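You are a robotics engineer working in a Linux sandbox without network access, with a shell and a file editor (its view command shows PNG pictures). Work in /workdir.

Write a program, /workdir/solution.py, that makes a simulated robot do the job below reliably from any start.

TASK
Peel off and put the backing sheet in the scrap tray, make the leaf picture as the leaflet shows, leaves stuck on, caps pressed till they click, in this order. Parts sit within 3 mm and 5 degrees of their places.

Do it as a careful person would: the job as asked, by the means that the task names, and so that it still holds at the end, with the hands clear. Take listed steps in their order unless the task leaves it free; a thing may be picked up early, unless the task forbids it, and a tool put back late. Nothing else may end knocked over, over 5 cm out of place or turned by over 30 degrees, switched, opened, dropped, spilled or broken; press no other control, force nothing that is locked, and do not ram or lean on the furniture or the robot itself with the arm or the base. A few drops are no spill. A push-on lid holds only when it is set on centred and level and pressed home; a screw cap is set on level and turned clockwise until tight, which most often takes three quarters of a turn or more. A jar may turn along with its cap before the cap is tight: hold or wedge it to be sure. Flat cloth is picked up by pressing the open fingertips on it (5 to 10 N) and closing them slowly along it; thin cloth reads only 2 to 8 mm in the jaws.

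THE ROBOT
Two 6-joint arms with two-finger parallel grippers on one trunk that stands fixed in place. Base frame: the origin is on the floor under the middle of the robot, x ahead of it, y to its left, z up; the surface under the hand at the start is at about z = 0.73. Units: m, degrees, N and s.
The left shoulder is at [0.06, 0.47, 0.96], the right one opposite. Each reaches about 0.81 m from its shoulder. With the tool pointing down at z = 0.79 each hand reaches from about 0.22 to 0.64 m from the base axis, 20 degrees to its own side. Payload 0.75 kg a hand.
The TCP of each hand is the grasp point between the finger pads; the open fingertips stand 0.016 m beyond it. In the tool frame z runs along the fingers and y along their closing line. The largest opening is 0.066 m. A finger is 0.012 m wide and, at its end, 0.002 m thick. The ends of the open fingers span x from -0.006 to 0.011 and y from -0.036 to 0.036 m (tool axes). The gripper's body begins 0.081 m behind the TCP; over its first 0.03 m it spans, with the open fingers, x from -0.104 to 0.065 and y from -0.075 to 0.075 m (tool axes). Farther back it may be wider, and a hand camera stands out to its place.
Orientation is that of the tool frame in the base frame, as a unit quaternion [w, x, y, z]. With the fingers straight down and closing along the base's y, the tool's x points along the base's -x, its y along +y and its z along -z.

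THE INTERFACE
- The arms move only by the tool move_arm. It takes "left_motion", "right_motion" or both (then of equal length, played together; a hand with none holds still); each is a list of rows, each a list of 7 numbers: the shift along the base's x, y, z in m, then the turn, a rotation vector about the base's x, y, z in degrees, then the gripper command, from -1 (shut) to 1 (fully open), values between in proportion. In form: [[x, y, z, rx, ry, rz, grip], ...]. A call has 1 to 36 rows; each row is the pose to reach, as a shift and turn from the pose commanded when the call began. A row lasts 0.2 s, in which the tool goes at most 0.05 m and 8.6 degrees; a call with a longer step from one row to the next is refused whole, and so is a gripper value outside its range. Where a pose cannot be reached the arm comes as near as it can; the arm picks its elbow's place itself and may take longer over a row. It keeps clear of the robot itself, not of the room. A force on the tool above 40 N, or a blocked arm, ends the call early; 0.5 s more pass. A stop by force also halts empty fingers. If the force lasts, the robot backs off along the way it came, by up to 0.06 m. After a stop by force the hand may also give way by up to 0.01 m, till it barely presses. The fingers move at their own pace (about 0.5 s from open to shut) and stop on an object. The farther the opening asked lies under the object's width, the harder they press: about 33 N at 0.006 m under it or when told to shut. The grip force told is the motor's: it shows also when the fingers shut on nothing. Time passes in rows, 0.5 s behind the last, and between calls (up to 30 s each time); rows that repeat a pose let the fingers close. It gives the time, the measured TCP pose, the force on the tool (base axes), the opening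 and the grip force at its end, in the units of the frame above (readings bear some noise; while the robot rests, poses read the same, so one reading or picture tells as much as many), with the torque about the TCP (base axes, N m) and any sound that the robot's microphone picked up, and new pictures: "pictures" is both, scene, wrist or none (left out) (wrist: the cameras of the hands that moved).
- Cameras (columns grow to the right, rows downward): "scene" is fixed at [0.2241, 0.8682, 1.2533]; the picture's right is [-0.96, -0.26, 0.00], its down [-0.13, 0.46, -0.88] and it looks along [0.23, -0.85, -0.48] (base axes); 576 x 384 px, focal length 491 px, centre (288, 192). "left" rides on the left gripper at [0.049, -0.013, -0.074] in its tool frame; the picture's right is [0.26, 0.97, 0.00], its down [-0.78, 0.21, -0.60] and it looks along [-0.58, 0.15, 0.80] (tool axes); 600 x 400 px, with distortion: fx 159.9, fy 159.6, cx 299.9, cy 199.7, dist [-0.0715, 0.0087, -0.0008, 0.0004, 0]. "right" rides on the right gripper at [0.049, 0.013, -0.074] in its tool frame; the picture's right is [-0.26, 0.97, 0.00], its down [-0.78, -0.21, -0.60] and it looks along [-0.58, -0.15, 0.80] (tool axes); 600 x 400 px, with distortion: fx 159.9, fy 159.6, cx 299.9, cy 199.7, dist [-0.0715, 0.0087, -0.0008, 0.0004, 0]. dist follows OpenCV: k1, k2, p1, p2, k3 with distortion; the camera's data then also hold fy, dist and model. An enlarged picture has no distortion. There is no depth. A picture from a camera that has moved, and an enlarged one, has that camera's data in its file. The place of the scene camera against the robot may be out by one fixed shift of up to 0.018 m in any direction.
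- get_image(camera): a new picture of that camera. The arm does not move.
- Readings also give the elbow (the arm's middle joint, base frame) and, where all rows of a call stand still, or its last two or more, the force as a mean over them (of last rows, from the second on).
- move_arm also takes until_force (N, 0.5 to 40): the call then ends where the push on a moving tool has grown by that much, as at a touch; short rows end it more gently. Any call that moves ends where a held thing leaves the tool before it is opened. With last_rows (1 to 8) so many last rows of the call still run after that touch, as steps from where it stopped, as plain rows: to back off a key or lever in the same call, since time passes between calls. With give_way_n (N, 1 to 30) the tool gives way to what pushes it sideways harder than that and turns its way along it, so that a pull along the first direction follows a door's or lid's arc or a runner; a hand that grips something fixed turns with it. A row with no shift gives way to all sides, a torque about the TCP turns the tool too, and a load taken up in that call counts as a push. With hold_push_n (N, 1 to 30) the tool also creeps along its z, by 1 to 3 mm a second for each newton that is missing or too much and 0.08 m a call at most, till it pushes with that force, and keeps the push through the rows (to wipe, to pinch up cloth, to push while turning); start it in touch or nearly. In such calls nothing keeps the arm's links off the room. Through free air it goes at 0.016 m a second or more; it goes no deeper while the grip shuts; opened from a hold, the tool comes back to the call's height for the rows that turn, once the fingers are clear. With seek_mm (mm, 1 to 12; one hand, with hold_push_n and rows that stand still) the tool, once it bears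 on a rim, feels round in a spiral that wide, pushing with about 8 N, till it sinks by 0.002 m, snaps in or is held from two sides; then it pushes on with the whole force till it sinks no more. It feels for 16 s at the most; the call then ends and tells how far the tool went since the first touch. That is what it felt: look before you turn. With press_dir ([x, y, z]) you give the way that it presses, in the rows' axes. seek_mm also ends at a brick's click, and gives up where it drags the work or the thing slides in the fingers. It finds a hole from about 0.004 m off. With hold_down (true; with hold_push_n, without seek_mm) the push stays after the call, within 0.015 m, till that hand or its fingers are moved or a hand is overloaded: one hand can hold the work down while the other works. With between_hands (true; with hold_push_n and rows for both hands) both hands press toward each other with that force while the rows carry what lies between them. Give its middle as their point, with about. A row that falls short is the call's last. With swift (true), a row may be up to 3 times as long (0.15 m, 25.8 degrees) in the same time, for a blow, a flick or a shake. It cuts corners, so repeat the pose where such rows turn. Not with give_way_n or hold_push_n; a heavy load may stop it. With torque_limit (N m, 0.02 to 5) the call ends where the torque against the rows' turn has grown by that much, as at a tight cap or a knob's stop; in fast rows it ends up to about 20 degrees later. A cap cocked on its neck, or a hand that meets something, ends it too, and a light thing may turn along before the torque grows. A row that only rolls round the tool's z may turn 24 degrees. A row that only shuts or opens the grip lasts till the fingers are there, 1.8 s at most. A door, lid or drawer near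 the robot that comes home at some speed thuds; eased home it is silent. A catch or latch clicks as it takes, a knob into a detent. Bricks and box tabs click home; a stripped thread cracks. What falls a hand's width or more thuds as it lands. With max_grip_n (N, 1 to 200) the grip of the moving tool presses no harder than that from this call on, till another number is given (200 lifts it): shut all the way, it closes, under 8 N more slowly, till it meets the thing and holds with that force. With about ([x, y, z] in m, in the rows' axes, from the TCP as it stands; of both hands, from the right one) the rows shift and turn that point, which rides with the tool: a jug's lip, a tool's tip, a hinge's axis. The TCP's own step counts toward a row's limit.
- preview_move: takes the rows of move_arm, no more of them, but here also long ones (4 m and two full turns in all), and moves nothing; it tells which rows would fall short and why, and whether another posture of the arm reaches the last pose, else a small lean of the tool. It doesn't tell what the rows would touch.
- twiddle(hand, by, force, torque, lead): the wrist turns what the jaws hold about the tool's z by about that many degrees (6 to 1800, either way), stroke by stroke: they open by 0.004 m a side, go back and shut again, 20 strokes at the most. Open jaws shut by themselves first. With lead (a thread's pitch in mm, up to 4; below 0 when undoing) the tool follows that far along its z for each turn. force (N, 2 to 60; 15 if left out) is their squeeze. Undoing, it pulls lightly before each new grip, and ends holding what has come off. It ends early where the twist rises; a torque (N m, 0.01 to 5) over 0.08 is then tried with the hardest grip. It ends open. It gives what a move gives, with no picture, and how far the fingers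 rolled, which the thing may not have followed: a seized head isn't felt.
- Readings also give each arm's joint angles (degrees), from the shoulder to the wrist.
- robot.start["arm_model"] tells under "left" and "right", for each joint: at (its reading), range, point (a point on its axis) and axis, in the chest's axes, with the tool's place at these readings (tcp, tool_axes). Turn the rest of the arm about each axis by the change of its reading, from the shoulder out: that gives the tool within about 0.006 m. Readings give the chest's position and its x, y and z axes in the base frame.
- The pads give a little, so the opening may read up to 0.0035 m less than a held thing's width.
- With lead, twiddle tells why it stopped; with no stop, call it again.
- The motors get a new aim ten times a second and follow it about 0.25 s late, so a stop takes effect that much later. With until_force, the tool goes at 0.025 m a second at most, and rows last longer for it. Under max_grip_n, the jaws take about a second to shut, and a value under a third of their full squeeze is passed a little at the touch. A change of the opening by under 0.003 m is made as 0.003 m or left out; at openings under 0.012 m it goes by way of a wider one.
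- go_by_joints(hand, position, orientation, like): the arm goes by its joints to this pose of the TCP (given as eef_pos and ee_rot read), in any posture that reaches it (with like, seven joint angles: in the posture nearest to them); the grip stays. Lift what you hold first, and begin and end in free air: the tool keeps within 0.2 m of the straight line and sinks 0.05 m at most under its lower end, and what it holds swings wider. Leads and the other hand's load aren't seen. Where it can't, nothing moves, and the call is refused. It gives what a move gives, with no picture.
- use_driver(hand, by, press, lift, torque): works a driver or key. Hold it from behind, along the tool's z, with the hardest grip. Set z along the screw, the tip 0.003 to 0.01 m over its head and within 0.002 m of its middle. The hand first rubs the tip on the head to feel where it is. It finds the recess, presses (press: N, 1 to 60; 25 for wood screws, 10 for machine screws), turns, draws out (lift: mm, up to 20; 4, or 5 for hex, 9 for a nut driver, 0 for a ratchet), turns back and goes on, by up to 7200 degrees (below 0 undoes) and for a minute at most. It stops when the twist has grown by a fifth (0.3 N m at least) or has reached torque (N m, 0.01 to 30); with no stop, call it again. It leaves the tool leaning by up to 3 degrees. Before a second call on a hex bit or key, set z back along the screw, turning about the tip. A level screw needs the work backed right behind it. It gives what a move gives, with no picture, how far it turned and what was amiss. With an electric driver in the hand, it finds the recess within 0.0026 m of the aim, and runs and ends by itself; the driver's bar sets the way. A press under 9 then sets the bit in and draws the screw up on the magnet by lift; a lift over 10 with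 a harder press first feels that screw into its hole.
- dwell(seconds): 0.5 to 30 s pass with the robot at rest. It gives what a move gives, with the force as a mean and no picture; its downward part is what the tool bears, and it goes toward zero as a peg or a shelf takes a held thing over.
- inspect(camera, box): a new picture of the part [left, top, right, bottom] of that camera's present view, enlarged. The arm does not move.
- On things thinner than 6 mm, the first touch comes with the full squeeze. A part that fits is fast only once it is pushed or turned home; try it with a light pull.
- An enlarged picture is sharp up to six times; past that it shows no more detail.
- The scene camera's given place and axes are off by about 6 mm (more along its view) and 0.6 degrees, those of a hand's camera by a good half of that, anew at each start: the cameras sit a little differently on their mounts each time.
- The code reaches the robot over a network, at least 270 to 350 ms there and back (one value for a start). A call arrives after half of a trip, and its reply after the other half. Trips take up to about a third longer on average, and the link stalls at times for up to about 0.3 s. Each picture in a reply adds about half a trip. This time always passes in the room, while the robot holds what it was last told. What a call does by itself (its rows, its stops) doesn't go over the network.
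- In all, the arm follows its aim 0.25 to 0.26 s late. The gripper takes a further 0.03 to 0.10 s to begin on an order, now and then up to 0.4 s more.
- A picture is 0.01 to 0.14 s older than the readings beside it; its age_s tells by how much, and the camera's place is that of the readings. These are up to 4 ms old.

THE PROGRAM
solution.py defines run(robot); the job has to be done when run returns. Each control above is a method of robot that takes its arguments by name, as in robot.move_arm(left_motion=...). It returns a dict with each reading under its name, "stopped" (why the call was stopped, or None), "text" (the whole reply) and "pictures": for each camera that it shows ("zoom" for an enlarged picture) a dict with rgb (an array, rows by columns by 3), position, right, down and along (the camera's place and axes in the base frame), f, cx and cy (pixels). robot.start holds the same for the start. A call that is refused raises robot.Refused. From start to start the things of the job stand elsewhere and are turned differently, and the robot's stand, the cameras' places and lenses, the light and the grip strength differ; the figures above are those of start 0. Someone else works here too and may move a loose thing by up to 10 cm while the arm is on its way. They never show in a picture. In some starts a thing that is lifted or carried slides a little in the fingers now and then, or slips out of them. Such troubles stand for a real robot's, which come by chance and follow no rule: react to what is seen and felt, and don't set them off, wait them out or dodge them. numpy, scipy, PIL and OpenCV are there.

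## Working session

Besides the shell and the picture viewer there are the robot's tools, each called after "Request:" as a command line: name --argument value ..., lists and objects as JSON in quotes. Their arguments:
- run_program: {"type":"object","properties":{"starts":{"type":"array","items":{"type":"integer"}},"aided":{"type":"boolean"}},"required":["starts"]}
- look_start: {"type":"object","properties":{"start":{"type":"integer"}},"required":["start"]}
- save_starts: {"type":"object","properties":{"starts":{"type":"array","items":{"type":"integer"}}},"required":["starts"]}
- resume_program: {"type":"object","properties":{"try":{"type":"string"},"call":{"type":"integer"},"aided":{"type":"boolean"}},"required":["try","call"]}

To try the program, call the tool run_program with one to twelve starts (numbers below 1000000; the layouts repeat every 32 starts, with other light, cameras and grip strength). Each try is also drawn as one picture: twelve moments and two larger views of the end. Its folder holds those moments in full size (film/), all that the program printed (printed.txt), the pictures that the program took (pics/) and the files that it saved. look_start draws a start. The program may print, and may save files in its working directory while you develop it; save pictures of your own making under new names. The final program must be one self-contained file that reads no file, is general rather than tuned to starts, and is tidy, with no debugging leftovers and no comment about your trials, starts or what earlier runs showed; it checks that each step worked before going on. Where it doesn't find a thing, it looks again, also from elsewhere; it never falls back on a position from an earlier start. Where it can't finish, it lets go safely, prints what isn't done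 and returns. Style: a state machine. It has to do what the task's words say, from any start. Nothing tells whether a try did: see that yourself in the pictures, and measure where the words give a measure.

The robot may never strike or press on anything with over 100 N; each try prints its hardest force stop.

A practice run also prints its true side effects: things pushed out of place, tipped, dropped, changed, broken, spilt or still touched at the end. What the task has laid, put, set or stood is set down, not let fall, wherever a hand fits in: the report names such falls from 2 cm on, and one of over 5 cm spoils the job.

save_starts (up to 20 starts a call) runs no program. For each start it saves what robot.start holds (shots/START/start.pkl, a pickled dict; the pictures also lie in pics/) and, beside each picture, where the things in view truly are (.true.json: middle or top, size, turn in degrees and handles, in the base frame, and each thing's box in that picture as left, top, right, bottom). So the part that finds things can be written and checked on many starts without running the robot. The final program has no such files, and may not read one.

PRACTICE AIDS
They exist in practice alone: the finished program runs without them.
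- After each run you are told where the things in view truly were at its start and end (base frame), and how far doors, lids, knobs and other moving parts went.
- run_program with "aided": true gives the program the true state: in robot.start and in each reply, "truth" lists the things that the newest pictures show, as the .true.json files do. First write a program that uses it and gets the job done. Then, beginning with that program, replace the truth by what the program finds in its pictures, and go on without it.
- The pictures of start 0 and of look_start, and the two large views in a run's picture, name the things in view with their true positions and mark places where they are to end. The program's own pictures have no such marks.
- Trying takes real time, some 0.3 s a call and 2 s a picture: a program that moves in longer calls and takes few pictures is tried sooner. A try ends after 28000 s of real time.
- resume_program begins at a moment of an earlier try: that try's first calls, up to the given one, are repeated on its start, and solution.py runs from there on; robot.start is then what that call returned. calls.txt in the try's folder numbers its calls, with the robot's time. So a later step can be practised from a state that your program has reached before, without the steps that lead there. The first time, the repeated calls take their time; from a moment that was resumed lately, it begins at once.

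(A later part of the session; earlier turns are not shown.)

```bash
cd /workdir && wc -l src/*.py dbg.py lab.py && cat src/a_geom.py src/b_vision.py
```

```text
  171 src/a_geom.py
  252 src/b_vision.py
   51 src/c_grip.py
  351 src/d_parts.py
  229 src/e_hand.py
  177 src/f_scene.py
  129 src/g_plan.py
  285 src/h_worker.py
  222 src/i_job.py
   83 dbg.py
   36 lab.py
 1986 total
"""Makes the leaf picture: backing sheet to the tray, four leaves, the frame and four corner caps.

The hand cameras do all the seeing. Models of the parts are fitted to the edges in their pictures, together
with the errors of the arm that carries the camera, in a frame that is tied to the mat on the work board."""

from collections import Counter, namedtuple
from enum import Enum, auto
from functools import partial
from itertools import permutations

import cv2
import numpy as np
from scipy.ndimage import gaussian_filter, gaussian_filter1d, maximum_filter, uniform_filter
from scipy.spatial.transform import Rotation

MM = 0.001
DEG = np.pi / 180
AHEAD, LEFT, UP = np.eye(3)


class Setback(Exception):
    """A step didn't work."""


# ---------------------------------------------------------------- geometry

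def turn(vector):
    """Rotation matrices of rotation vectors (radians)."""
    return Rotation.from_rotvec(np.reshape(vector, (-1, 3))).as_matrix().reshape(*np.shape(vector), 3)


def turn_of(matrix):
    return Rotation.from_matrix(matrix).as_rotvec()


def times(amounts, vector):
    return np.asarray(amounts, float)[..., None] * vector


def turned(matrix, vector):
    return np.einsum("...ij,...j->...i", matrix, vector)


def length(v):
    return np.linalg.norm(v, axis=-1)


def unit(v):
    return times(1 / np.maximum(length(v), 1e-12), v)


def wrap(angle, period=2 * np.pi):
    return (angle + period / 2) % period - period / 2


def bearing(v):
    return np.arctan2(v[..., 1], v[..., 0])


def along(angle):
    return times(np.cos(angle), AHEAD) + times(np.sin(angle), LEFT)


def lattice(xs, ys, z=0.0):
    return np.stack(np.broadcast_arrays(np.reshape(xs, (-1, 1)), ys, z), -1)


def lowest(costs):
    """The index of the least value in an array."""
    return np.unravel_index(np.argmin(costs), np.shape(costs))


class Pose:
    """A place and an orientation, or an array of them; a @ b composes, pose(points) transforms."""

    def __init__(self, p=(0, 0, 0), R=np.eye(3)):
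        self.shape = np.broadcast_shapes(np.shape(p)[:-1], np.shape(R)[:-2])
        self.p = np.broadcast_to(np.asarray(p, float), (*self.shape, 3)).copy()
        self.R = np.broadcast_to(R, (*self.shape, 3, 3)).copy()

    @staticmethod
    def flat(point, yaw=0.0):
        return Pose(point, turn(times(yaw, UP)))

    def __getitem__(self, index):
        index = index if isinstance(index, tuple) else (index,)
        return Pose(self.p[(*index, slice(None))], self.R[(*index, slice(None), slice(None))])

    def __matmul__(self, other):
        return Pose(self(other.p), self.R @ other.R)

    def __call__(self, points):
        return turned(self.R, points) + self.p

    def __sub__(self, other):
        """The shift and turn, in outer axes, that bring other here."""
        return np.r_[self.p - other.p, turn_of(self.R @ other.R.T)]

    def listed(self):
        return Pose(self.p.reshape(-1, 3), self.R.reshape(-1, 3, 3))

    def inverse(self):
        return Pose(-self.R.T @ self.p, self.R.T)

    def moved(self, twist):
        return Pose(self.p + twist[:3], turn(twist[3:]) @ self.R)

    def shifted(self, shift):
        return Pose(self.p + shift, self.R)

    def raised(self, height):
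        return self.shifted(times(height, UP))

    def levelled(self, z):
        return Pose.flat(np.r_[self.p[:2], z], self.yaw)

    @property
    def yaw(self):
        return bearing(self.R[..., 0])

    @property
    def lean(self):
        """Angle between the z axis and the vertical."""
        return np.arccos(np.clip(self.R[..., 2, 2], -1, 1))


# ---------------------------------------------------------------- the arm

SHOULDER = {"left": np.array([0.06, 0.47, 0.96]), "right": np.array([0.06, -0.47, 0.96])}
UPPER_ARM = np.array([0.06, 0.0, 0.3])
FOREARM = 0.3
HAND_LENGTH = 0.1998
POINTING_DOWN = np.diag([-1.0, 1.0, -1.0])


def tool_axes(heading, tilt=0.0):
    """Fingers down, closing line level, then leaning by tilt toward heading."""
    return turn(times(heading, UP)) @ turn(times(tilt, -LEFT)) @ POINTING_DOWN


def heading_of(tool):
    return bearing(np.cross(tool.R[..., 1], UP))


def tilt_of(tool):
    return np.arctan2((tool.R[..., 2] * along(heading_of(tool))).sum(-1), -tool.R[..., 2, 2])


def joints_of(side, tool):
    """Waist, shoulder, elbow and the three wrist angles that give a tool pose."""
    wrist = tool.p - HAND_LENGTH * tool.R[..., 2] - SHOULDER[side]
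    upper = length(UPPER_ARM)
    span = np.clip(length(wrist), 0.05, upper + FOREARM - 1e-7)
    line = np.arctan2(length(wrist[..., :2]), wrist[..., 2])
    at_shoulder = np.arccos((upper ** 2 + span ** 2 - FOREARM ** 2) / (2 * upper * span))
    forearm = line + np.arccos((FOREARM ** 2 + span ** 2 - upper ** 2) / (2 * FOREARM * span))
    shoulder = line - at_shoulder - np.arctan2(UPPER_ARM[0], UPPER_ARM[2])
    m = turn(times(forearm, -LEFT)) @ turn(times(bearing(wrist), -UP)) @ tool.R
    return np.stack([bearing(wrist), shoulder, forearm - shoulder, bearing(m[..., 2]),
                     np.arccos(np.clip(m[..., 2, 2], -1, 1)), np.arctan2(m[..., 2, 1], -m[..., 2, 0])], -1)


def chain_of(side, joints):
    """Tool pose at these joint angles, and the twist of the tool (rows) per radian of each joint (columns)."""
    links = (0 * UP, UPPER_ARM, FOREARM * UP, 0 * UP, 0 * UP, HAND_LENGTH * UP)
    point, axes, hinges = SHOULDER[side], np.eye(3), []
    for angle, axis, link in zip(np.moveaxis(joints, -1, 0), (UP, LEFT, LEFT, UP, LEFT, UP), links):
        axes = axes @ turn(times(angle, axis))
        hinges.append((point, axes @ axis))
        point = point + axes @ link
    return Pose(point, axes), np.stack([np.concatenate([np.cross(a, point - p), a], -1) for p, a in hinges], -1)
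# ---------------------------------------------------------------- pictures

class View:
    """One picture with its lens; pose is the camera's (x right, y down, z along).

    Colours have a fourth channel, blue against red, which shadows leave alone."""

    def __init__(self, picture):
        rgb = picture["rgb"].astype(np.float32)
        self.colour = np.dstack([rgb, np.minimum(150 * (rgb[..., 2] + 6) / (rgb[..., 0] + 6), 255)])
        self.focal = np.array([picture["f"], picture.get("fy", picture["f"])], float)
        self.centre = np.array([picture["cx"], picture["cy"]], float) - 0.5
        self.dist = np.array(picture.get("dist", np.zeros(5)), float)
        self.size = np.array(rgb.shape[1::-1])
        u, _, v = np.linalg.svd(np.array([picture["right"], picture["down"], picture["along"]]).T)
        self.pose = self.told = Pose(picture["position"], u @ v)
        self.hidden = np.zeros(rgb.shape[:2], np.uint8)

    def project(self, points):
        local = (points - self.pose.p) @ self.pose.R
        z = np.maximum(local[..., 2], np.maximum(length(local[..., :2]) / 3.2, 1e-6))
        x, y = local[..., 0] / z, local[..., 1] / z
        k1, k2, p1, p2, k3 = self.dist
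        r2 = x * x + y * y
        k = 1 + r2 * (k1 + r2 * (k2 + r2 * k3))
        return np.stack([x * k + 2 * p1 * x * y + p2 * (r2 + 2 * x * x),
                         y * k + 2 * p2 * x * y + p1 * (r2 + 2 * y * y)], -1) * self.focal + self.centre

    def shows(self, pixels, margin=3):
        inside = np.all((pixels >= margin) & (pixels <= self.size - 1 - margin), axis=-1)
        at = np.clip(pixels, 0, self.size - 1).astype(int)
        return inside & (self.hidden[at[..., 1], at[..., 0]] == 0)

    def sample(self, pixels, speck=0):
        """Colours at a grid of pixels, with light specks up to this many pixels wide taken out."""
        brush = cv2.getStructuringElement(cv2.MORPH_ELLIPSE, (min(int(speck / 2), 15) * 2 + 1,) * 2)
        at = pixels.astype(np.float32)
        return cv2.remap(cv2.morphologyEx(self.colour, cv2.MORPH_OPEN, brush), at[..., 0], at[..., 1],
                         cv2.INTER_LINEAR, borderMode=cv2.BORDER_REPLICATE)

    def from_above(self, centre, half, cell):
        """A level square of points round the centre, their colours, and which of them are in sight."""
        run = np.arange(-half, half, cell)
        points = centre + lattice(run, run)
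        pixels = self.project(points)
        return points, self.sample(pixels), self.shows(pixels)

    def hide(self, corners, margin=0.002):
        """Masks the convex body with these corners."""
        shares = np.linspace(0, 1, 7)[:, None, None, None]
        pixels = self.project(corners[:, None] * shares + corners * (1 - shares)).reshape(-1, 2)
        hull = cv2.convexHull(np.clip(pixels, -3000, 3000).astype(np.int32))
        cv2.fillConvexPoly(self.hidden, hull, 1)
        width = 2 * margin * self.focal[0] / max(length(corners - self.pose.p).mean(), 0.08)
        cv2.polylines(self.hidden, [hull], True, 1, max(1, int(width)))


class Edges:
    """Points on a body's edges, with their direction and outward side."""

    def __init__(self, points, tangents, outward):
        self.points = np.reshape(points, (-1, 3))
        self.tangents, self.outward = (np.broadcast_to(a, self.points.shape) for a in (tangents, outward))

    @staticmethod
    def joined(pieces):
        return Edges(*map(np.vstack, zip(*((e.points, e.tangents, e.outward) for e in pieces))))

    def __len__(self):
        return len(self.points)

    def __getitem__(self, keep):
        return Edges(self.points[keep], self.tangents[keep], self.outward[keep])

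    def placed(self, pose):
        return Edges(pose(self.points), self.tangents @ pose.R.T, self.outward @ pose.R.T)


class Body:
    """Something with a pose to be fitted; spread holds the twists (columns) of one standard deviation.

    It may ride on a base. Its colour, weighted by a row of contrast, grows outward across its edges.
    Light markings on it are up to speck wide."""

    half, speck = 0.1, 0.0
    contrast = np.array([[0.4, 0.4, 0.2, 0.0]])

    def __init__(self, pose=None, spread=np.zeros((6, 0)), outline=None):
        self.base, self.local, self.spread, self.outline = None, pose, spread, outline
        self.support, self.in_sight = 0.0, 0

    @property
    def pose(self):
        return self.base.pose @ self.local if self.base else self.local

    @pose.setter
    def pose(self, pose):
        self.local = self.base.pose.inverse() @ pose if self.base else pose

    @property
    def match(self):
        """The share of the edges in sight that the last fit found."""
        return self.support / max(self.in_sight, 12)

    def put(self, pose, spread, base=None):
        self.base = base
        self.pose, self.spread = pose, spread

    def loosen(self, spread):
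        axes, sizes, _ = np.linalg.svd(np.hstack([self.spread, spread]), full_matrices=False)
        self.spread = (axes * sizes)[:, sizes > 1e-7]

    def silhouette(self, eye):
        """Its edges as seen from the eye, both in its own frame."""
        return self.outline

    def covers(self, points, eye):
        """Which of the points it hides from the eye."""
        return np.zeros(len(points), bool)

    def edges_in(self, view, others=()):
        """The edges that show in the view, no more than one to a few pixels."""
        edges = self.silhouette(self.pose.inverse()(view.pose.p)).placed(self.pose)
        pixels = view.project(edges.points)
        large = self.half * view.focal[0] > 8 * length(self.pose.p - view.pose.p)
        apart = np.isin(np.arange(len(edges)), np.unique(pixels // 3 @ [1, 10000], return_index=True)[1])
        edges = edges[view.shows(pixels) & apart & large]
        for other in others:
            if other is not self and len(edges):
                edges = edges[~other.covers(edges.points, view.pose.p)]
        return edges


def spread_of(shift=0.0, angle=0.0):
    """Spread with independent shifts along and turns about the outer axes."""
    sigma = np.r_[np.broadcast_to(shift, 3), np.broadcast_to(angle, 3)]
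    return np.diag(sigma)[:, sigma > 0]


def lying(shift, yaw):
    return spread_of((shift, shift, 0), (0, 0, yaw))


def edge_candidates(view, pixels, normals, contrast, reach, speck):
    """The four best steps in colour along each normal: their offsets (pixels) and strengths (0 to 1)."""
    offsets = np.arange(-reach - 3, reach + 3.01, 0.5)
    line = pixels[:, None] + offsets[:, None] * normals[:, None]
    aside = 1.2 * np.c_[-normals[:, 1], normals[:, 0]][:, None]
    colours = sum(np.split(view.sample(np.vstack([line - aside, line, line + aside]), speck), 3)) / 3
    slope = 6 * gaussian_filter1d(colours, 1.8, axis=1, order=1)
    step = (slope @ contrast.T).max(-1)
    strength = (slope / (gaussian_filter1d(colours, 3.0, axis=1) + 12) @ contrast.T).max(-1)[:, 6:-6]
    before, here, after = step[:, 5:-7], step[:, 6:-6], step[:, 7:-5]
    peak = (here >= before) & (here > after) & (here > 4) & view.shows(line[:, 6:-6], 1)
    where = offsets[6:-6] + 0.25 * (before - after) / np.minimum(before - 2 * here + after, -1e-6)
    strength = np.where(peak & (strength > 0.08), strength, 0)
    best = np.argsort(-strength, axis=1)[:, :4]
    strength = np.take_along_axis(strength, best, 1)
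    return np.take_along_axis(where, best, 1), np.minimum(strength / np.maximum(0.3, 0.6 * strength[:, :1]), 1)


def fit_edges(views, bodies, carrier=None, screens=(), tries=16):
    """Moves the bodies, and the carrier of the cameras, till their edges lie on those in the views.

    Their poses and spreads are the prior and become the result; screens only hide. Returns the coordinates
    of the carrier's correction along its prior spread, and their covariance."""
    carrier = carrier or Body(Pose())
    everyone = [carrier] + sorted(bodies, key=lambda body: body.base is not None)
    priors = [body.local for body in everyone]
    mounts = [carrier.pose.inverse() @ view.pose for view in views]
    ends = np.cumsum([0] + [body.spread.shape[1] for body in everyone])
    slots = {body: slice(a, b) for body, a, b in zip(everyone, ends, ends[1:])}
    z, covariance = np.zeros(ends[-1]), np.eye(ends[-1])
    rng = np.random.default_rng(0)

    def measure(view, body, edges, narrowing):
        pixels = view.project(edges.points)
        per_metre = np.stack([view.project(edges.points + 1e-5 * e) - pixels for e in np.eye(3)], -1) / 1e-5
        normals = unit(turned(per_metre, edges.tangents))[:, ::-1] * [1, -1]
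        normals *= np.sign((normals * turned(per_metre, edges.outward)).sum(1) + 1e-12)[:, None]
        pull = np.einsum("ni,nij->nj", normals, per_metre)
        rows = np.zeros((len(edges), len(z)))
        for mover, sign in ((carrier, -1), (body, 1), (body.base, 1)):
            if mover in slots:
                rows[:, slots[mover]] = sign * np.c_[pull, np.cross(edges.points - mover.pose.p, pull)] @ mover.spread
        reach = np.clip(2.5 * narrowing * length(rows), 3, 70)
        where, strength = edge_candidates(view, pixels, normals, body.contrast, int(reach.max()),
                                          body.speck * np.median(length(pull)))
        grain = np.maximum(np.clip(view.focal[0] / 700, 0.7, 1.3), length(pull) * (0.0002 + body.speck / 10))
        owner = np.full(len(edges), everyone.index(body))
        return rows, where, strength * (np.abs(where) <= reach[:, None]), reach, grain, owner

    def descend(step):
        for share in (1 / 3, 1 / 4, 1 / 6, 1 / 9, 1 / 14, 1 / 24, 0, 0):
            scale = np.maximum(reach * share, grain)
            fits = strength / (1 + ((where - (rows @ step)[:, None]) / scale[:, None]) ** 2) ** 2
            weighted = rows.T * (fits.max(1) / scale ** 2 / 2)
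            information = weighted @ rows + np.eye(len(z))
            step = np.linalg.solve(information, weighted @ where[np.arange(len(rows)), fits.argmax(1)] - z)
        return fits.max(1).sum() - 0.5 * (z + step) @ (z + step), step, information, fits.max(1)

    for body in bodies:
        body.support, body.in_sight = 0.0, 0
    for narrowing in (1.0, 0.25, 0.0):
        seen = [(view, body, body.edges_in(view, [*bodies, *screens])) for view in views for body in bodies]
        found = [measure(view, body, edges, narrowing) for view, body, edges in seen if len(edges)]
        if not found:
            break
        rows, where, strength, reach, grain, owner = map(np.concatenate, zip(*found))
        starts = [0 * z] + [0.9 * rng.normal(size=len(z)) for _ in range(tries * (narrowing == 1))]
        _, step, information, fits = max(map(descend, starts), key=lambda result: result[0])
        z, covariance = z + step, np.linalg.inv(information)
        for index, (body, prior) in enumerate(zip(everyone, priors)):
            body.local = prior
            body.pose = body.pose.moved(body.spread @ z[slots[body]])
            body.support, body.in_sight = fits[owner == index].sum(), (owner == index).sum()
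        for view, mount in zip(views, mounts):
            view.pose = carrier.pose @ mount
    for body, slot in slots.items():
        body.spread = body.spread @ np.linalg.cholesky(covariance[slot, slot])
    return z[slots[carrier]], covariance[slots[carrier], slots[carrier]]


def peaks(scores, width, least, count):
    """Indices of the highest local maxima."""
    tops = np.argwhere((scores == maximum_filter(scores, width)) & (scores > least))
    return sorted(map(tuple, tops), key=lambda index: -scores[index])[:count]


def search(view, bodies, centre, half, count=3):
    """The likeliest poses, near the centre and on its level, of flat bodies that lie on top of each other."""
    cell, border = bodies[0].half / 28, 42
    points, colours, seen = view.from_above(centre, half + border * cell, cell)
    colours = gaussian_filter(colours, (0.8, 0.8, 0))
    yaws = np.arange(0, bodies[0].symmetry, 5 * DEG)
    size = len(points) - 2 * border
    scores = np.zeros((len(yaws), size, size), np.float32)
    for body in bodies:
        slopes = np.stack(np.gradient(colours, axis=(0, 1))) / (colours + 12) @ body.contrast.T
        steepness = np.hypot(*slopes) + 1e-6
        weight = np.minimum(steepness / 0.1, 1) * seen[..., None]
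        responses = [gaussian_filter(maximum_filter((weight * np.maximum(
            np.tensordot(along(way)[:2], slopes, 1) / steepness, 0) ** 6).max(-1), 2), 0.7)
            for way in np.arange(24) * 15 * DEG]
        outline = body.outline[::len(body.outline) // 120 + 1]
        for score, yaw in zip(scores, yaws):
            edges = outline.placed(Pose.flat(0 * UP, yaw))
            ways = np.round(bearing(edges.outward) / (15 * DEG)).astype(int) % 24
            for way, (i, j) in zip(ways, np.round(edges.points[:, :2] / cell).astype(int) + border):
                score += responses[way][i:i + size, j:j + size] / len(edges) / len(bodies)
    return [Pose.flat(points[i + border, j + border], wrap(yaws[k], bodies[0].symmetry))
            for k, i, j in peaks(scores, (5, 15, 15), 0.2, count)]
```

```bash
cd /workdir && cat src/c_grip.py src/d_parts.py
```

```text
# ---------------------------------------------------------------- the gripper

OPENING = 0.066
FINGER_TIP = np.array([0.0034, 0.0, 0.016])
PAD = np.array([(0.0215, 0, -0.046), (0.0082, 0, 0.016), (-0.0014, 0, 0.016), (-0.023, 0, -0.046)])


def finger_edges(gap):
    """The edges of both fingertips that stand against the background, in the tool frame."""
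    front, back = PAD[1:3] + LEFT * gap / 2
    lines = ((front, back - front, (0, -1, 1), np.linspace(0.2, 0.8, 6)),
             (back, 0.03 * np.array([-0.345, 0.093, -1]), (-0.5, -1, 0), np.linspace(0.1, 1, 12)),
             (front + LEFT * 0.0022, 0.03 * np.array([0.207, 0.424, -1]), (1, 0.5, 0.5), np.linspace(0.08, 0.8, 12)))
    return Edges.joined(Edges((start + times(shares, run)) * mirror, unit(run) * mirror, unit(outward) * mirror)
                        for start, run, outward, shares in lines for mirror in ([1, 1, 1], [1, -1, 1]))


def finger_solids(gap):
    """Convex pieces that cover both fingers, in the tool frame."""
    blade = [(0.0082, 0, 0.016), (0.0082, 0.0022, 0.016), (-0.0014, 0, 0.016), (-0.0014, 0.0022, 0.016),
             (0.0215, 0.003, -0.046), (0.0215, 0.029, -0.046), (-0.023, 0.006, -0.046), (-0.023, 0.029, -0.046)]
    root = [(x, y, z) for x, z in ((0.018, -0.033), (0.0275, -0.038), (0.031, -0.048), (0.022, -0.072),
                                   (-0.028, -0.072), (-0.022, -0.043)) for y in (0.003, 0.03)]
    return [(piece + LEFT * gap / 2) * [1, side, 1] for piece in (blade, root) for side in (1, -1)]


def gripper_points(gap):
    """Points on the ends of the open fingers and under the far edge of the gripper's body, in the tool frame."""
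    return np.array([(PAD[tip] + share * (PAD[root] - PAD[tip]) + LEFT * (gap / 2 + out)) * [1, side, 1]
                     for tip, root in ((1, 0), (2, 3)) for side in (1, -1)
                     for share, out in ((0, -0.003), (0, 0.0022), (0.1, 0.005), (0.25, 0.009), (0.45, 0.014))]
                    + [(-0.104, y, -0.076) for y in np.linspace(-0.07, 0.07, 11)])


def tips_at(point, heading, tilt=0.0):
    """The tool pose that puts the middle of the fingertips at the point."""
    return Pose(point, tool_axes(heading, tilt)) @ Pose(-FINGER_TIP)


def pad_point(tilt, depth):
    """The middle of the pads, in the tool frame, on the level that lies this far above their lowest corner."""
    axes = tool_axes(0, tilt)
    x, _, z = axes @ PAD.T
    low, level = z.argmin(), z.min() + depth
    return axes.T @ [(np.interp(level, z[low::-1], x[low::-1]) + np.interp(level, z[low:], x[low:])) / 2, 0, level]


def pads_at(point, heading, tilts, depth):
    """Tool poses that centre the pads on the point, with their lowest corner this far under it."""
    middles = np.reshape([pad_point(tilt, depth) for tilt in np.ravel(tilts)], (*np.shape(tilts), 3))
    return Pose(point, tool_axes(heading, tilts)) @ Pose(-middles)
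# ---------------------------------------------------------------- the parts

TABLE_Z = 0.730
BOARD_Z = 0.739
MAT_Z = 0.740
TILTS = np.arange(-30, 43, 6) * DEG
CORNERS = np.array([(-1, 1, 0), (-1, -1, 0), (1, 1, 0), (1, -1, 0)], float)
PIN_AT = 0.083
WINDOW_HALF = 0.035
WINDOW_AT = 0.041

NARROW_LEAF = MM * np.array([
    (-21.4, -17.8), (-22.4, -14.5), (-23.7, -9.6), (-22.2, -7), (-21, -1.8), (-21.7, 0), (-25.8, 1.6), (-17.8, 5.4),
    (-18, 6.8), (-20, 7.1), (-27.8, 5.6), (-28, 6.6), (-25.2, 8.2), (-19.7, 9.4), (-14.8, 9), (-15, 17.6),
    (-8.2, 19.2), (-0.4, 24), (4.8, 25), (5.6, 21.9), (6.4, 21.4), (12.6, 21.6), (19.2, 23), (18.2, 20),
    (23.8, 15.6), (28, 13.6), (23.5, 10.3), (22, 6.4), (14.8, 4.2), (14.1, 3.2), (19.7, -0.4), (22.2, -2.6),
    (22.3, -5.7), (24, -9.2), (23.8, -13.4), (12.2, -15), (4.9, -12), (4.3, -13.1), (3.4, -21.4), (1.9, -25),
    (-6.2, -22.4), (-8.8, -23.2), (-13.1, -14), (-17, -16.2), (-20, -18.2)])
BROAD_LEAF = MM * np.array([
    (10.2, -27.7), (2.4, -27), (-0.6, -27.8), (-2.9, -23.1), (-7.4, -19), (-8.2, -20), (-9.7, -26), (-13.2, -13.8),
    (-20.9, -15.2), (-24.4, -14.8), (-26, -13), (-19.6, -12.8), (-15, -11.2), (-19.4, -10.4), (-25, -8.5),
    (-24.8, -7.3), (-22, -6), (-21.6, -4), (-26.4, 3.2), (-25.8, 6.7), (-26.1, 12.5), (-23.7, 11.4), (-18.8, 10.6),
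    (-15.8, 20.5), (-13.6, 20.1), (-5.4, 27.9), (-3.5, 23.8), (-0.8, 20.7), (-1.2, 12.3), (3.1, 16), (7.6, 19.5),
    (10.5, 17.8), (16.6, 18.5), (17.6, 14.3), (16.9, 11.6), (17.3, 7.7), (11, 0.8), (11.2, -0.6), (14.7, -0.3),
    (19.6, -1.2), (23, -4.8), (25.8, -5.4), (26.4, -6.8), (21.2, -12.6), (18.9, -14), (18.9, -15.4), (20.7, -17.8),
    (10.4, -18.4), (8.1, -19.5), (8.2, -21.6)])

# The leaflet's picture, in its order: colour, hue, outline, window of the frame, turn.
DESIGN = (("red", 5 * DEG, NARROW_LEAF, (1, 1), 25 * DEG),
          ("green", 95 * DEG, BROAD_LEAF, (1, -1), -25 * DEG),
          ("orange", 32 * DEG, BROAD_LEAF[::-1] * [1, -1], (-1, 1), 40 * DEG),
          ("purple", 285 * DEG, NARROW_LEAF[::-1] * [1, -1], (-1, -1), -35 * DEG))


def polygon_edges(corners, step):
    """Edges along a clockwise polygon at z = 0."""
    corners = np.c_[corners, np.zeros(len(corners))]
    runs = np.roll(corners, -1, 0) - corners
    counts = (length(runs) / step).astype(int)
    return Edges.joined(Edges(start + times((np.arange(count) + 0.5) / count, run), unit(run), np.cross(UP, unit(run)))
                        for start, run, count in zip(corners, runs, counts) if count)


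def square_edges(half, corner, centre=0 * UP, sense=1):
    """The sides of a square, short of its corners; a hole has the sense -1."""
    run = np.linspace(corner - half, half - corner, int((half - corner) / 0.002) + 1)
    return Edges.joined(Edges(centre + half * side + times(run, np.cross(UP, side)), np.cross(UP, side), sense * side)
                        for side in (AHEAD, LEFT, -AHEAD, -LEFT))


def ring_edges(radius, z, count):
    outward = along(np.arange(count) * 2 * np.pi / count)
    return Edges(radius * outward + UP * z, np.cross(UP, outward), outward)


def turned_outline(profile, eye, step):
    """The outline of a convex turned body, whose profile holds radii and heights, as seen from the eye."""
    points = np.vstack([ring_edges(radius, z, 48).points for radius, z in profile])
    sight = unit(-eye)
    across = unit(np.cross(sight, [0.8, 0.6, 0.0]))
    flat = (points - eye) @ np.c_[across, np.cross(sight, across)] / ((points - eye) @ sight)[:, None]
    hull = points[cv2.convexHull(flat.astype(np.float32), returnPoints=False)[:, 0]]
    runs = np.roll(hull, -1, 0) - hull
    spans = length(np.cross(runs, sight))
    marks, ends = np.arange(step / 2, spans.sum(), step), np.cumsum(spans)
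    piece = np.searchsorted(ends, marks)
    points = hull[piece] + times(1 - (ends[piece] - marks) / spans[piece], runs[piece])
    return Edges(points, unit(runs[piece]), unit(np.cross(runs[piece], sight)))


def crossing(points, eye, z):
    """Where the lines of sight through the points cross the level z."""
    drop = points[:, 2:] - eye[2]
    return (eye + (points - eye) * (z - eye[2]) / np.where(np.abs(drop) < 1e-6, -1e-6, drop))[:, :2]


def tilt_cost(tilts):
    return 0.25 * np.abs(tilts) / TILTS[-1]


class Part(Body):
    """A flat thing. Its origin is the middle of its top; wall is how much of its sides shows.

    It is taken at one of its holds, tool poses in its own frame, with the fingers open by gap; slack is
    how far it may shift in them."""

    name, thick, wall, symmetry, least_match = "", 0.0, 0.0, np.pi / 2, 0.42
    holds, hold_costs, gap, slack = None, None, OPENING, spread_of(0.001, 2 * DEG)

    def clearance(self, xy):
        """Distance of points, in its own frame, from its outline; below zero inside."""
        return np.abs(xy).max(-1) - self.half

    def distance(self, points):
        """How far the points lie beside it."""
        return self.clearance(((points - self.pose.p) @ self.pose.R)[..., :2])

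    @property
    def top(self):
        return self.pose.p[2]

    def silhouette(self, eye):
        edges = self.outline
        facing = ((eye - edges.points) * edges.outward).sum(1) > 0
        points = edges.points - times(self.wall * facing, UP)
        clear = [self.clearance(crossing(points + 0.0007 * edges.outward, eye, -depth)) > 0
                 for depth in (0, self.wall / 2, self.wall)]
        return Edges(points, edges.tangents, edges.outward)[np.all(clear, 0)]

    def covers(self, points, eye):
        points, eye = self.pose.inverse()(points), self.pose.inverse()(eye)
        return np.any([(points[:, 2] < z + 0.001) & (self.clearance(crossing(points, eye, z)) < 0.003)
                       for z in (0, -self.thick / 2, -self.thick)], 0) & (self.thick > 0)

    def surroundings(self, margin=0.005):
        """The corners of a level square round it."""
        return self.pose.p + CORNERS * (self.half + margin)

    def alike(self, pose):
        """The poses that look the same as this one."""
        return pose[..., None] @ Pose.flat(0 * UP, np.arange(0, 2 * np.pi - 1e-6, self.symmetry))

    def nearest_to(self, pose):
        """Its pose, turned to the look-alike that is nearest to the given one."""
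        spin = (self.pose.inverse() @ pose).yaw
        return self.pose @ Pose.flat(0 * UP, spin - wrap(spin, self.symmetry))

    def guesses(self, view, centre, half):
        """Poses near the centre at which it seems to show."""
        return search(view, [self], np.r_[centre[:2], BOARD_Z + 0.003 + self.thick], half)

    def stances(self, guess):
        """The ways it may rest: axes, height of its origin over the floor, spread, and how unusual that is."""
        return [(guess.R, self.thick, lying(0.003 + self.half / 30, 4 * DEG), 0.0),
                (guess.R, self.thick + 0.004, spread_of(0.004, (0.004 / self.half, 0.004 / self.half, 4 * DEG)), 0.12)]

    def gripped(self, hold):
        """Its pose in the tool frame, once the fingers have shut on it."""
        return hold


class Board(Part):
    """The work board; it lies at a fixed place round its mat."""

    place = Pose((-0.06, 0, BOARD_Z - MAT_Z))

    def clearance(self, xy):
        return (np.abs(xy) - [0.175, 0.36]).max(-1)


class Stands(Part):
    """The board's row of four low stands for the leaves."""

    place = Pose((-0.17, 0, 0.747 - MAT_Z))

    def clearance(self, xy):
        return np.hypot(xy[..., 0], np.abs(np.abs(xy[..., 1]) - 0.09) - 0.045) - 0.011


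class Mat(Part):
    name, half = "mat", 0.105
    contrast = np.array([[0.9, 0.1, 0.0, 0.0]])

    def __init__(self):
        super().__init__(outline=square_edges(self.half, 0.003))


class Panel(Part):
    name, half, thick = "panel", 0.092, 0.006
    contrast = np.array([[0.4, 0.0, -1.0, 0.0]])

    def __init__(self):
        super().__init__(outline=square_edges(self.half, 0.003))


class Sheet(Part):
    """The backing sheet; one corner stands up as a tab."""

    name, half = "backing sheet", 0.077
    contrast = np.array([[-0.4, 0.0, -0.1, 0.0], [-0.9, 0.0, -0.1, 0.0], [0.0, 0.0, -1.0, 0.0]])
    tab, leans, gap = np.array([-0.056, -0.056, 0.011]), np.arange(-10, 41, 2.5) * DEG, 0.026

    def __init__(self):
        super().__init__(outline=square_edges(self.half, 0.008))
        axes = turn(times(self.leans, along(-np.pi / 4))) @ tool_axes(-np.pi / 4)
        self.holds, self.hold_costs = Pose(self.tab, axes) @ Pose(-FINGER_TIP), self.leans - self.leans[0]

    def silhouette(self, eye):
        return self.outline[:0] if self.base else self.outline

    def distance(self, points):
        return length((points - self.pose(self.tab))[..., :2]) - 0.025

    @property
    def top(self):
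        return self.pose.p[2] + 0.03

    def gripped(self, hold):
        return self.holds[0].inverse()


class Tray(Part):
    name, half, thick, wall, depth = "scrap tray", 0.1, 0.02, 0.02, 0.016
    contrast = np.array([[1.0, -0.8, 0.0, 0.0]])

    def __init__(self):
        super().__init__(outline=square_edges(self.half, 0.016))

    def stances(self, guess):
        return super().stances(guess)[:1]

    def distance(self, points):
        return np.abs(super().distance(points) + 0.003) - 0.003

    def contains(self, points):
        return super().distance(points) < 0

    def covers(self, points, eye):
        return super().covers(points, eye) & ~self.contains(points)


class Frame(Part):
    name, half, thick, wall = "frame", 0.092, 0.008, 0.008
    place, gap, slack = Pose(UP * thick), 0.022, spread_of(0.001, 1 * DEG)

    def __init__(self):
        windows = [square_edges(WINDOW_HALF, 0.006, corner * WINDOW_AT, -1) for corner in CORNERS]
        super().__init__(outline=Edges.joined([square_edges(self.half, 0.003), *windows]))
        offsets, tilts = np.array([0.018, 0.024, 0.032, 0.045, 0.06])[:, None], TILTS[3:]
        self.holds = pads_at(times(offsets, -AHEAD) - UP * 0.003, 0, tilts, 0.0035).listed()
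        self.hold_costs = (6 * (offsets - offsets[0]) + tilt_cost(tilts)).ravel()

    def silhouette(self, eye):
        edges = super().silhouette(eye)
        return edges[np.abs(edges.points).max(1) < PIN_AT] if self.base else edges

    def clearance(self, xy):
        return np.maximum(super().clearance(xy), WINDOW_HALF - np.abs(np.abs(xy) - WINDOW_AT).max(-1))


class Leaf(Part):
    half, thick, wall, symmetry, speck, cell = 0.03, 0.006, 0.003, 2 * np.pi, 0.004, 0.0002
    contrast = np.array([[0.4, 0.4, 0.2, 0.0], [0.0, 0.0, 0.0, -0.7]])

    def __init__(self, colour, hue, polygon, window, yaw):
        super().__init__(outline=polygon_edges(polygon, 0.0018))
        self.name, self.hue, self.polygon = f"{colour} leaf", hue, polygon
        self.place = Pose.flat((*np.multiply(window, WINDOW_AT), self.thick), yaw)
        inside = cv2.fillPoly(np.zeros((400, 400), np.uint8), [np.round(polygon / self.cell + 200).astype(np.int32)], 1)
        self.distances = self.cell * (cv2.distanceTransform(1 - inside, cv2.DIST_L2, 5)
                                      - cv2.distanceTransform(inside, cv2.DIST_L2, 5))
        points, headings, costs = self._firm_lines()
        tilts = TILTS[2:]
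        self.holds = pads_at(points[:, None, None], headings[:, None, None] + [[0], [np.pi]], tilts, 0.0029).listed()
        self.hold_costs = (costs[:, None, None] - costs.min() + tilt_cost([tilts, tilts])).ravel()

    def _firm_lines(self):
        """Closing lines between two opposite tips that stay firm when the fingers come a little off."""
        edges = polygon_edges(self.polygon, 0.0002)
        headings, offsets, band = np.arange(0, 180, 2) * DEG, np.arange(-18, 18.1, 0.5) * MM, 0.0047
        slopes, middles = np.zeros((2, len(headings), len(offsets)))
        for row, axes in enumerate(turn(times(headings, UP))):
            points, outward = edges.points @ axes, edges.outward @ axes
            on_pad = np.abs(points[:, 0] - offsets[:, None]) < band
            touches = [np.where(on_pad, side * points[:, 1], -1).argmax(1) for side in (1, -1)]
            line = unit(points[touches[0]] - points[touches[1]])
            for touch, side in zip(touches, (1, -1)):
                at_rim = np.abs(points[touch, 0] - offsets) > band - 0.0003
                normal = np.where(at_rim[:, None], outward[touch], side * LEFT)
                slopes[row] = np.maximum(slopes[row], np.arccos(np.clip(side * (normal * line).sum(1), -1, 1)))
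            middles[row] = (points[touches[0], 1] + points[touches[1], 1]) / 2
        costs = 0.3 * maximum_filter(slopes, (3, 9)) + 0.7 * uniform_filter(slopes, (5, 11)) + 8 * np.abs(offsets)
        rows, columns = np.transpose(peaks(-costs, (7, 15), -0.42, 12))
        points = np.c_[offsets[columns], middles[rows, columns], np.full(len(rows), -0.0015)]
        return Pose.flat(0 * UP, headings[rows])(points), headings[rows], costs[rows, columns]

    def guesses(self, view, centre, half):
        return [guess for guess in super().guesses(view, centre, half) if not self._other_colour(view, guess)]

    def _other_colour(self, view, guess):
        _, colours, seen = view.from_above(guess.p, 0.014, 0.001)
        tint = (colours[..., :3] * seen[..., None]).sum((0, 1)) @ along(np.arange(3) * 120 * DEG)
        hues = np.array([row[1] for row in DESIGN])
        clear = length(tint) > 0.07 * (colours[..., :3] * seen[..., None]).sum()
        return clear and abs(wrap(bearing(tint) - self.hue)) > np.abs(wrap(bearing(tint) - hues)).min() + 12 * DEG

    def clearance(self, xy):
        cells = np.round(xy / self.cell + 200)
        inner = np.clip(cells, 0, 399).astype(int)
        return self.distances[inner[..., 1], inner[..., 0]] + self.cell * length(cells - inner)


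class Cap(Part):
    """Its origin is its middle, and its z points to its closed end."""

    name, half, thick, symmetry, least_match = "cap", 0.0075, 0.006, 10 * DEG, 0.3
    holds, hold_costs, gap = pads_at(0 * UP, 0, TILTS, 0.004), tilt_cost(TILTS), 0.028
    slack = spread_of((0.0003, 0.0001, 0.0003), (0, 1.5 * DEG, 0))
    contrast = np.array([[0.0, 0.0, 0.0, 1.0]])
    profile, hole = MM * np.array([(7.37, -5.9), (7.37, 3.9), (4.4, 5.9)]), 0.00295

    def distance(self, points):
        return length((points - self.pose.p)[..., :2]) - self.half - 0.002 * np.sin(self.pose.lean)

    @property
    def top(self):
        return self.pose.p[2] + self.thick

    def silhouette(self, eye):
        edges = turned_outline(self.profile, eye, 0.001)
        return Edges.joined([edges, ring_edges(self.hole, -self.thick, 20)]) if unit(eye)[2] < -0.4 else edges

    def covers(self, points, eye):
        return length(np.cross(unit(points - eye), self.pose.p - eye)) < 0.009

    def guesses(self, view, centre, half):
        """Brass is the least blue thing on the table."""
        points, colours, seen = view.from_above(np.r_[centre[:2], BOARD_Z + 0.003], half + 0.02, 0.001)
        blueness = gaussian_filter(np.where(seen, colours[..., 3], 150), 2.0)
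        around = cv2.morphologyEx(blueness, cv2.MORPH_CLOSE, cv2.getStructuringElement(cv2.MORPH_ELLIPSE, (31, 31)))
        scores = gaussian_filter(1 - blueness / around, 4.0) * (np.abs(points - centre)[..., :2].max(-1) < half)
        return [Pose(points[index]) for index in peaks(scores, 17, 0.15, 12)]

    def stances(self, guess):
        def leaning(lean, count):
            return turn(times(np.arange(count) * 2 * np.pi / count, UP)) @ turn(LEFT * lean)

        return ([(np.eye(3), self.thick, lying(0.002, 0), 0.0), (turn(LEFT * np.pi), self.thick, lying(0.002, 0), 0.03)]
                + [(axes, self.half, lying(0.002, 18 * DEG), 0.08) for axes in leaning(np.pi / 2, 8)]
                + [(axes, 0.009, spread_of(0.002, (0.15, 0.15, 0)), 0.13) for axes in leaning(35 * DEG, 6)])

    def gripped(self, hold):
        return Pose(hold.p * [1, 0, 1], turn(np.cross(hold.R[:, 2], unit(hold.R[:, 2] * [1, 0, 1]))) @ hold.R)


class Pin(Part):
    """A corner pin of the panel; its origin is the middle of its top."""

    name, half, height, symmetry = "pin", 0.0023, 0.015, 10 * DEG
    holds, hold_costs, gap = pads_at(-0.007 * UP, 0, TILTS, 0.004), tilt_cost(TILTS), 0.016
    contrast = Cap.contrast
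    profile = MM * np.array([(2.3, -7.0), (2.3, -1.0), (1.3, 0.0)])

    def __init__(self, corner):
        super().__init__()
        self.place = Pose(corner * PIN_AT + UP * self.height)
        self.seat = Pose(UP * (Frame.thick + Cap.thick - self.height))

    def silhouette(self, eye):
        edges = turned_outline(self.profile, eye, 0.0005)
        return edges[edges.points[:, 2] > -0.004]
```

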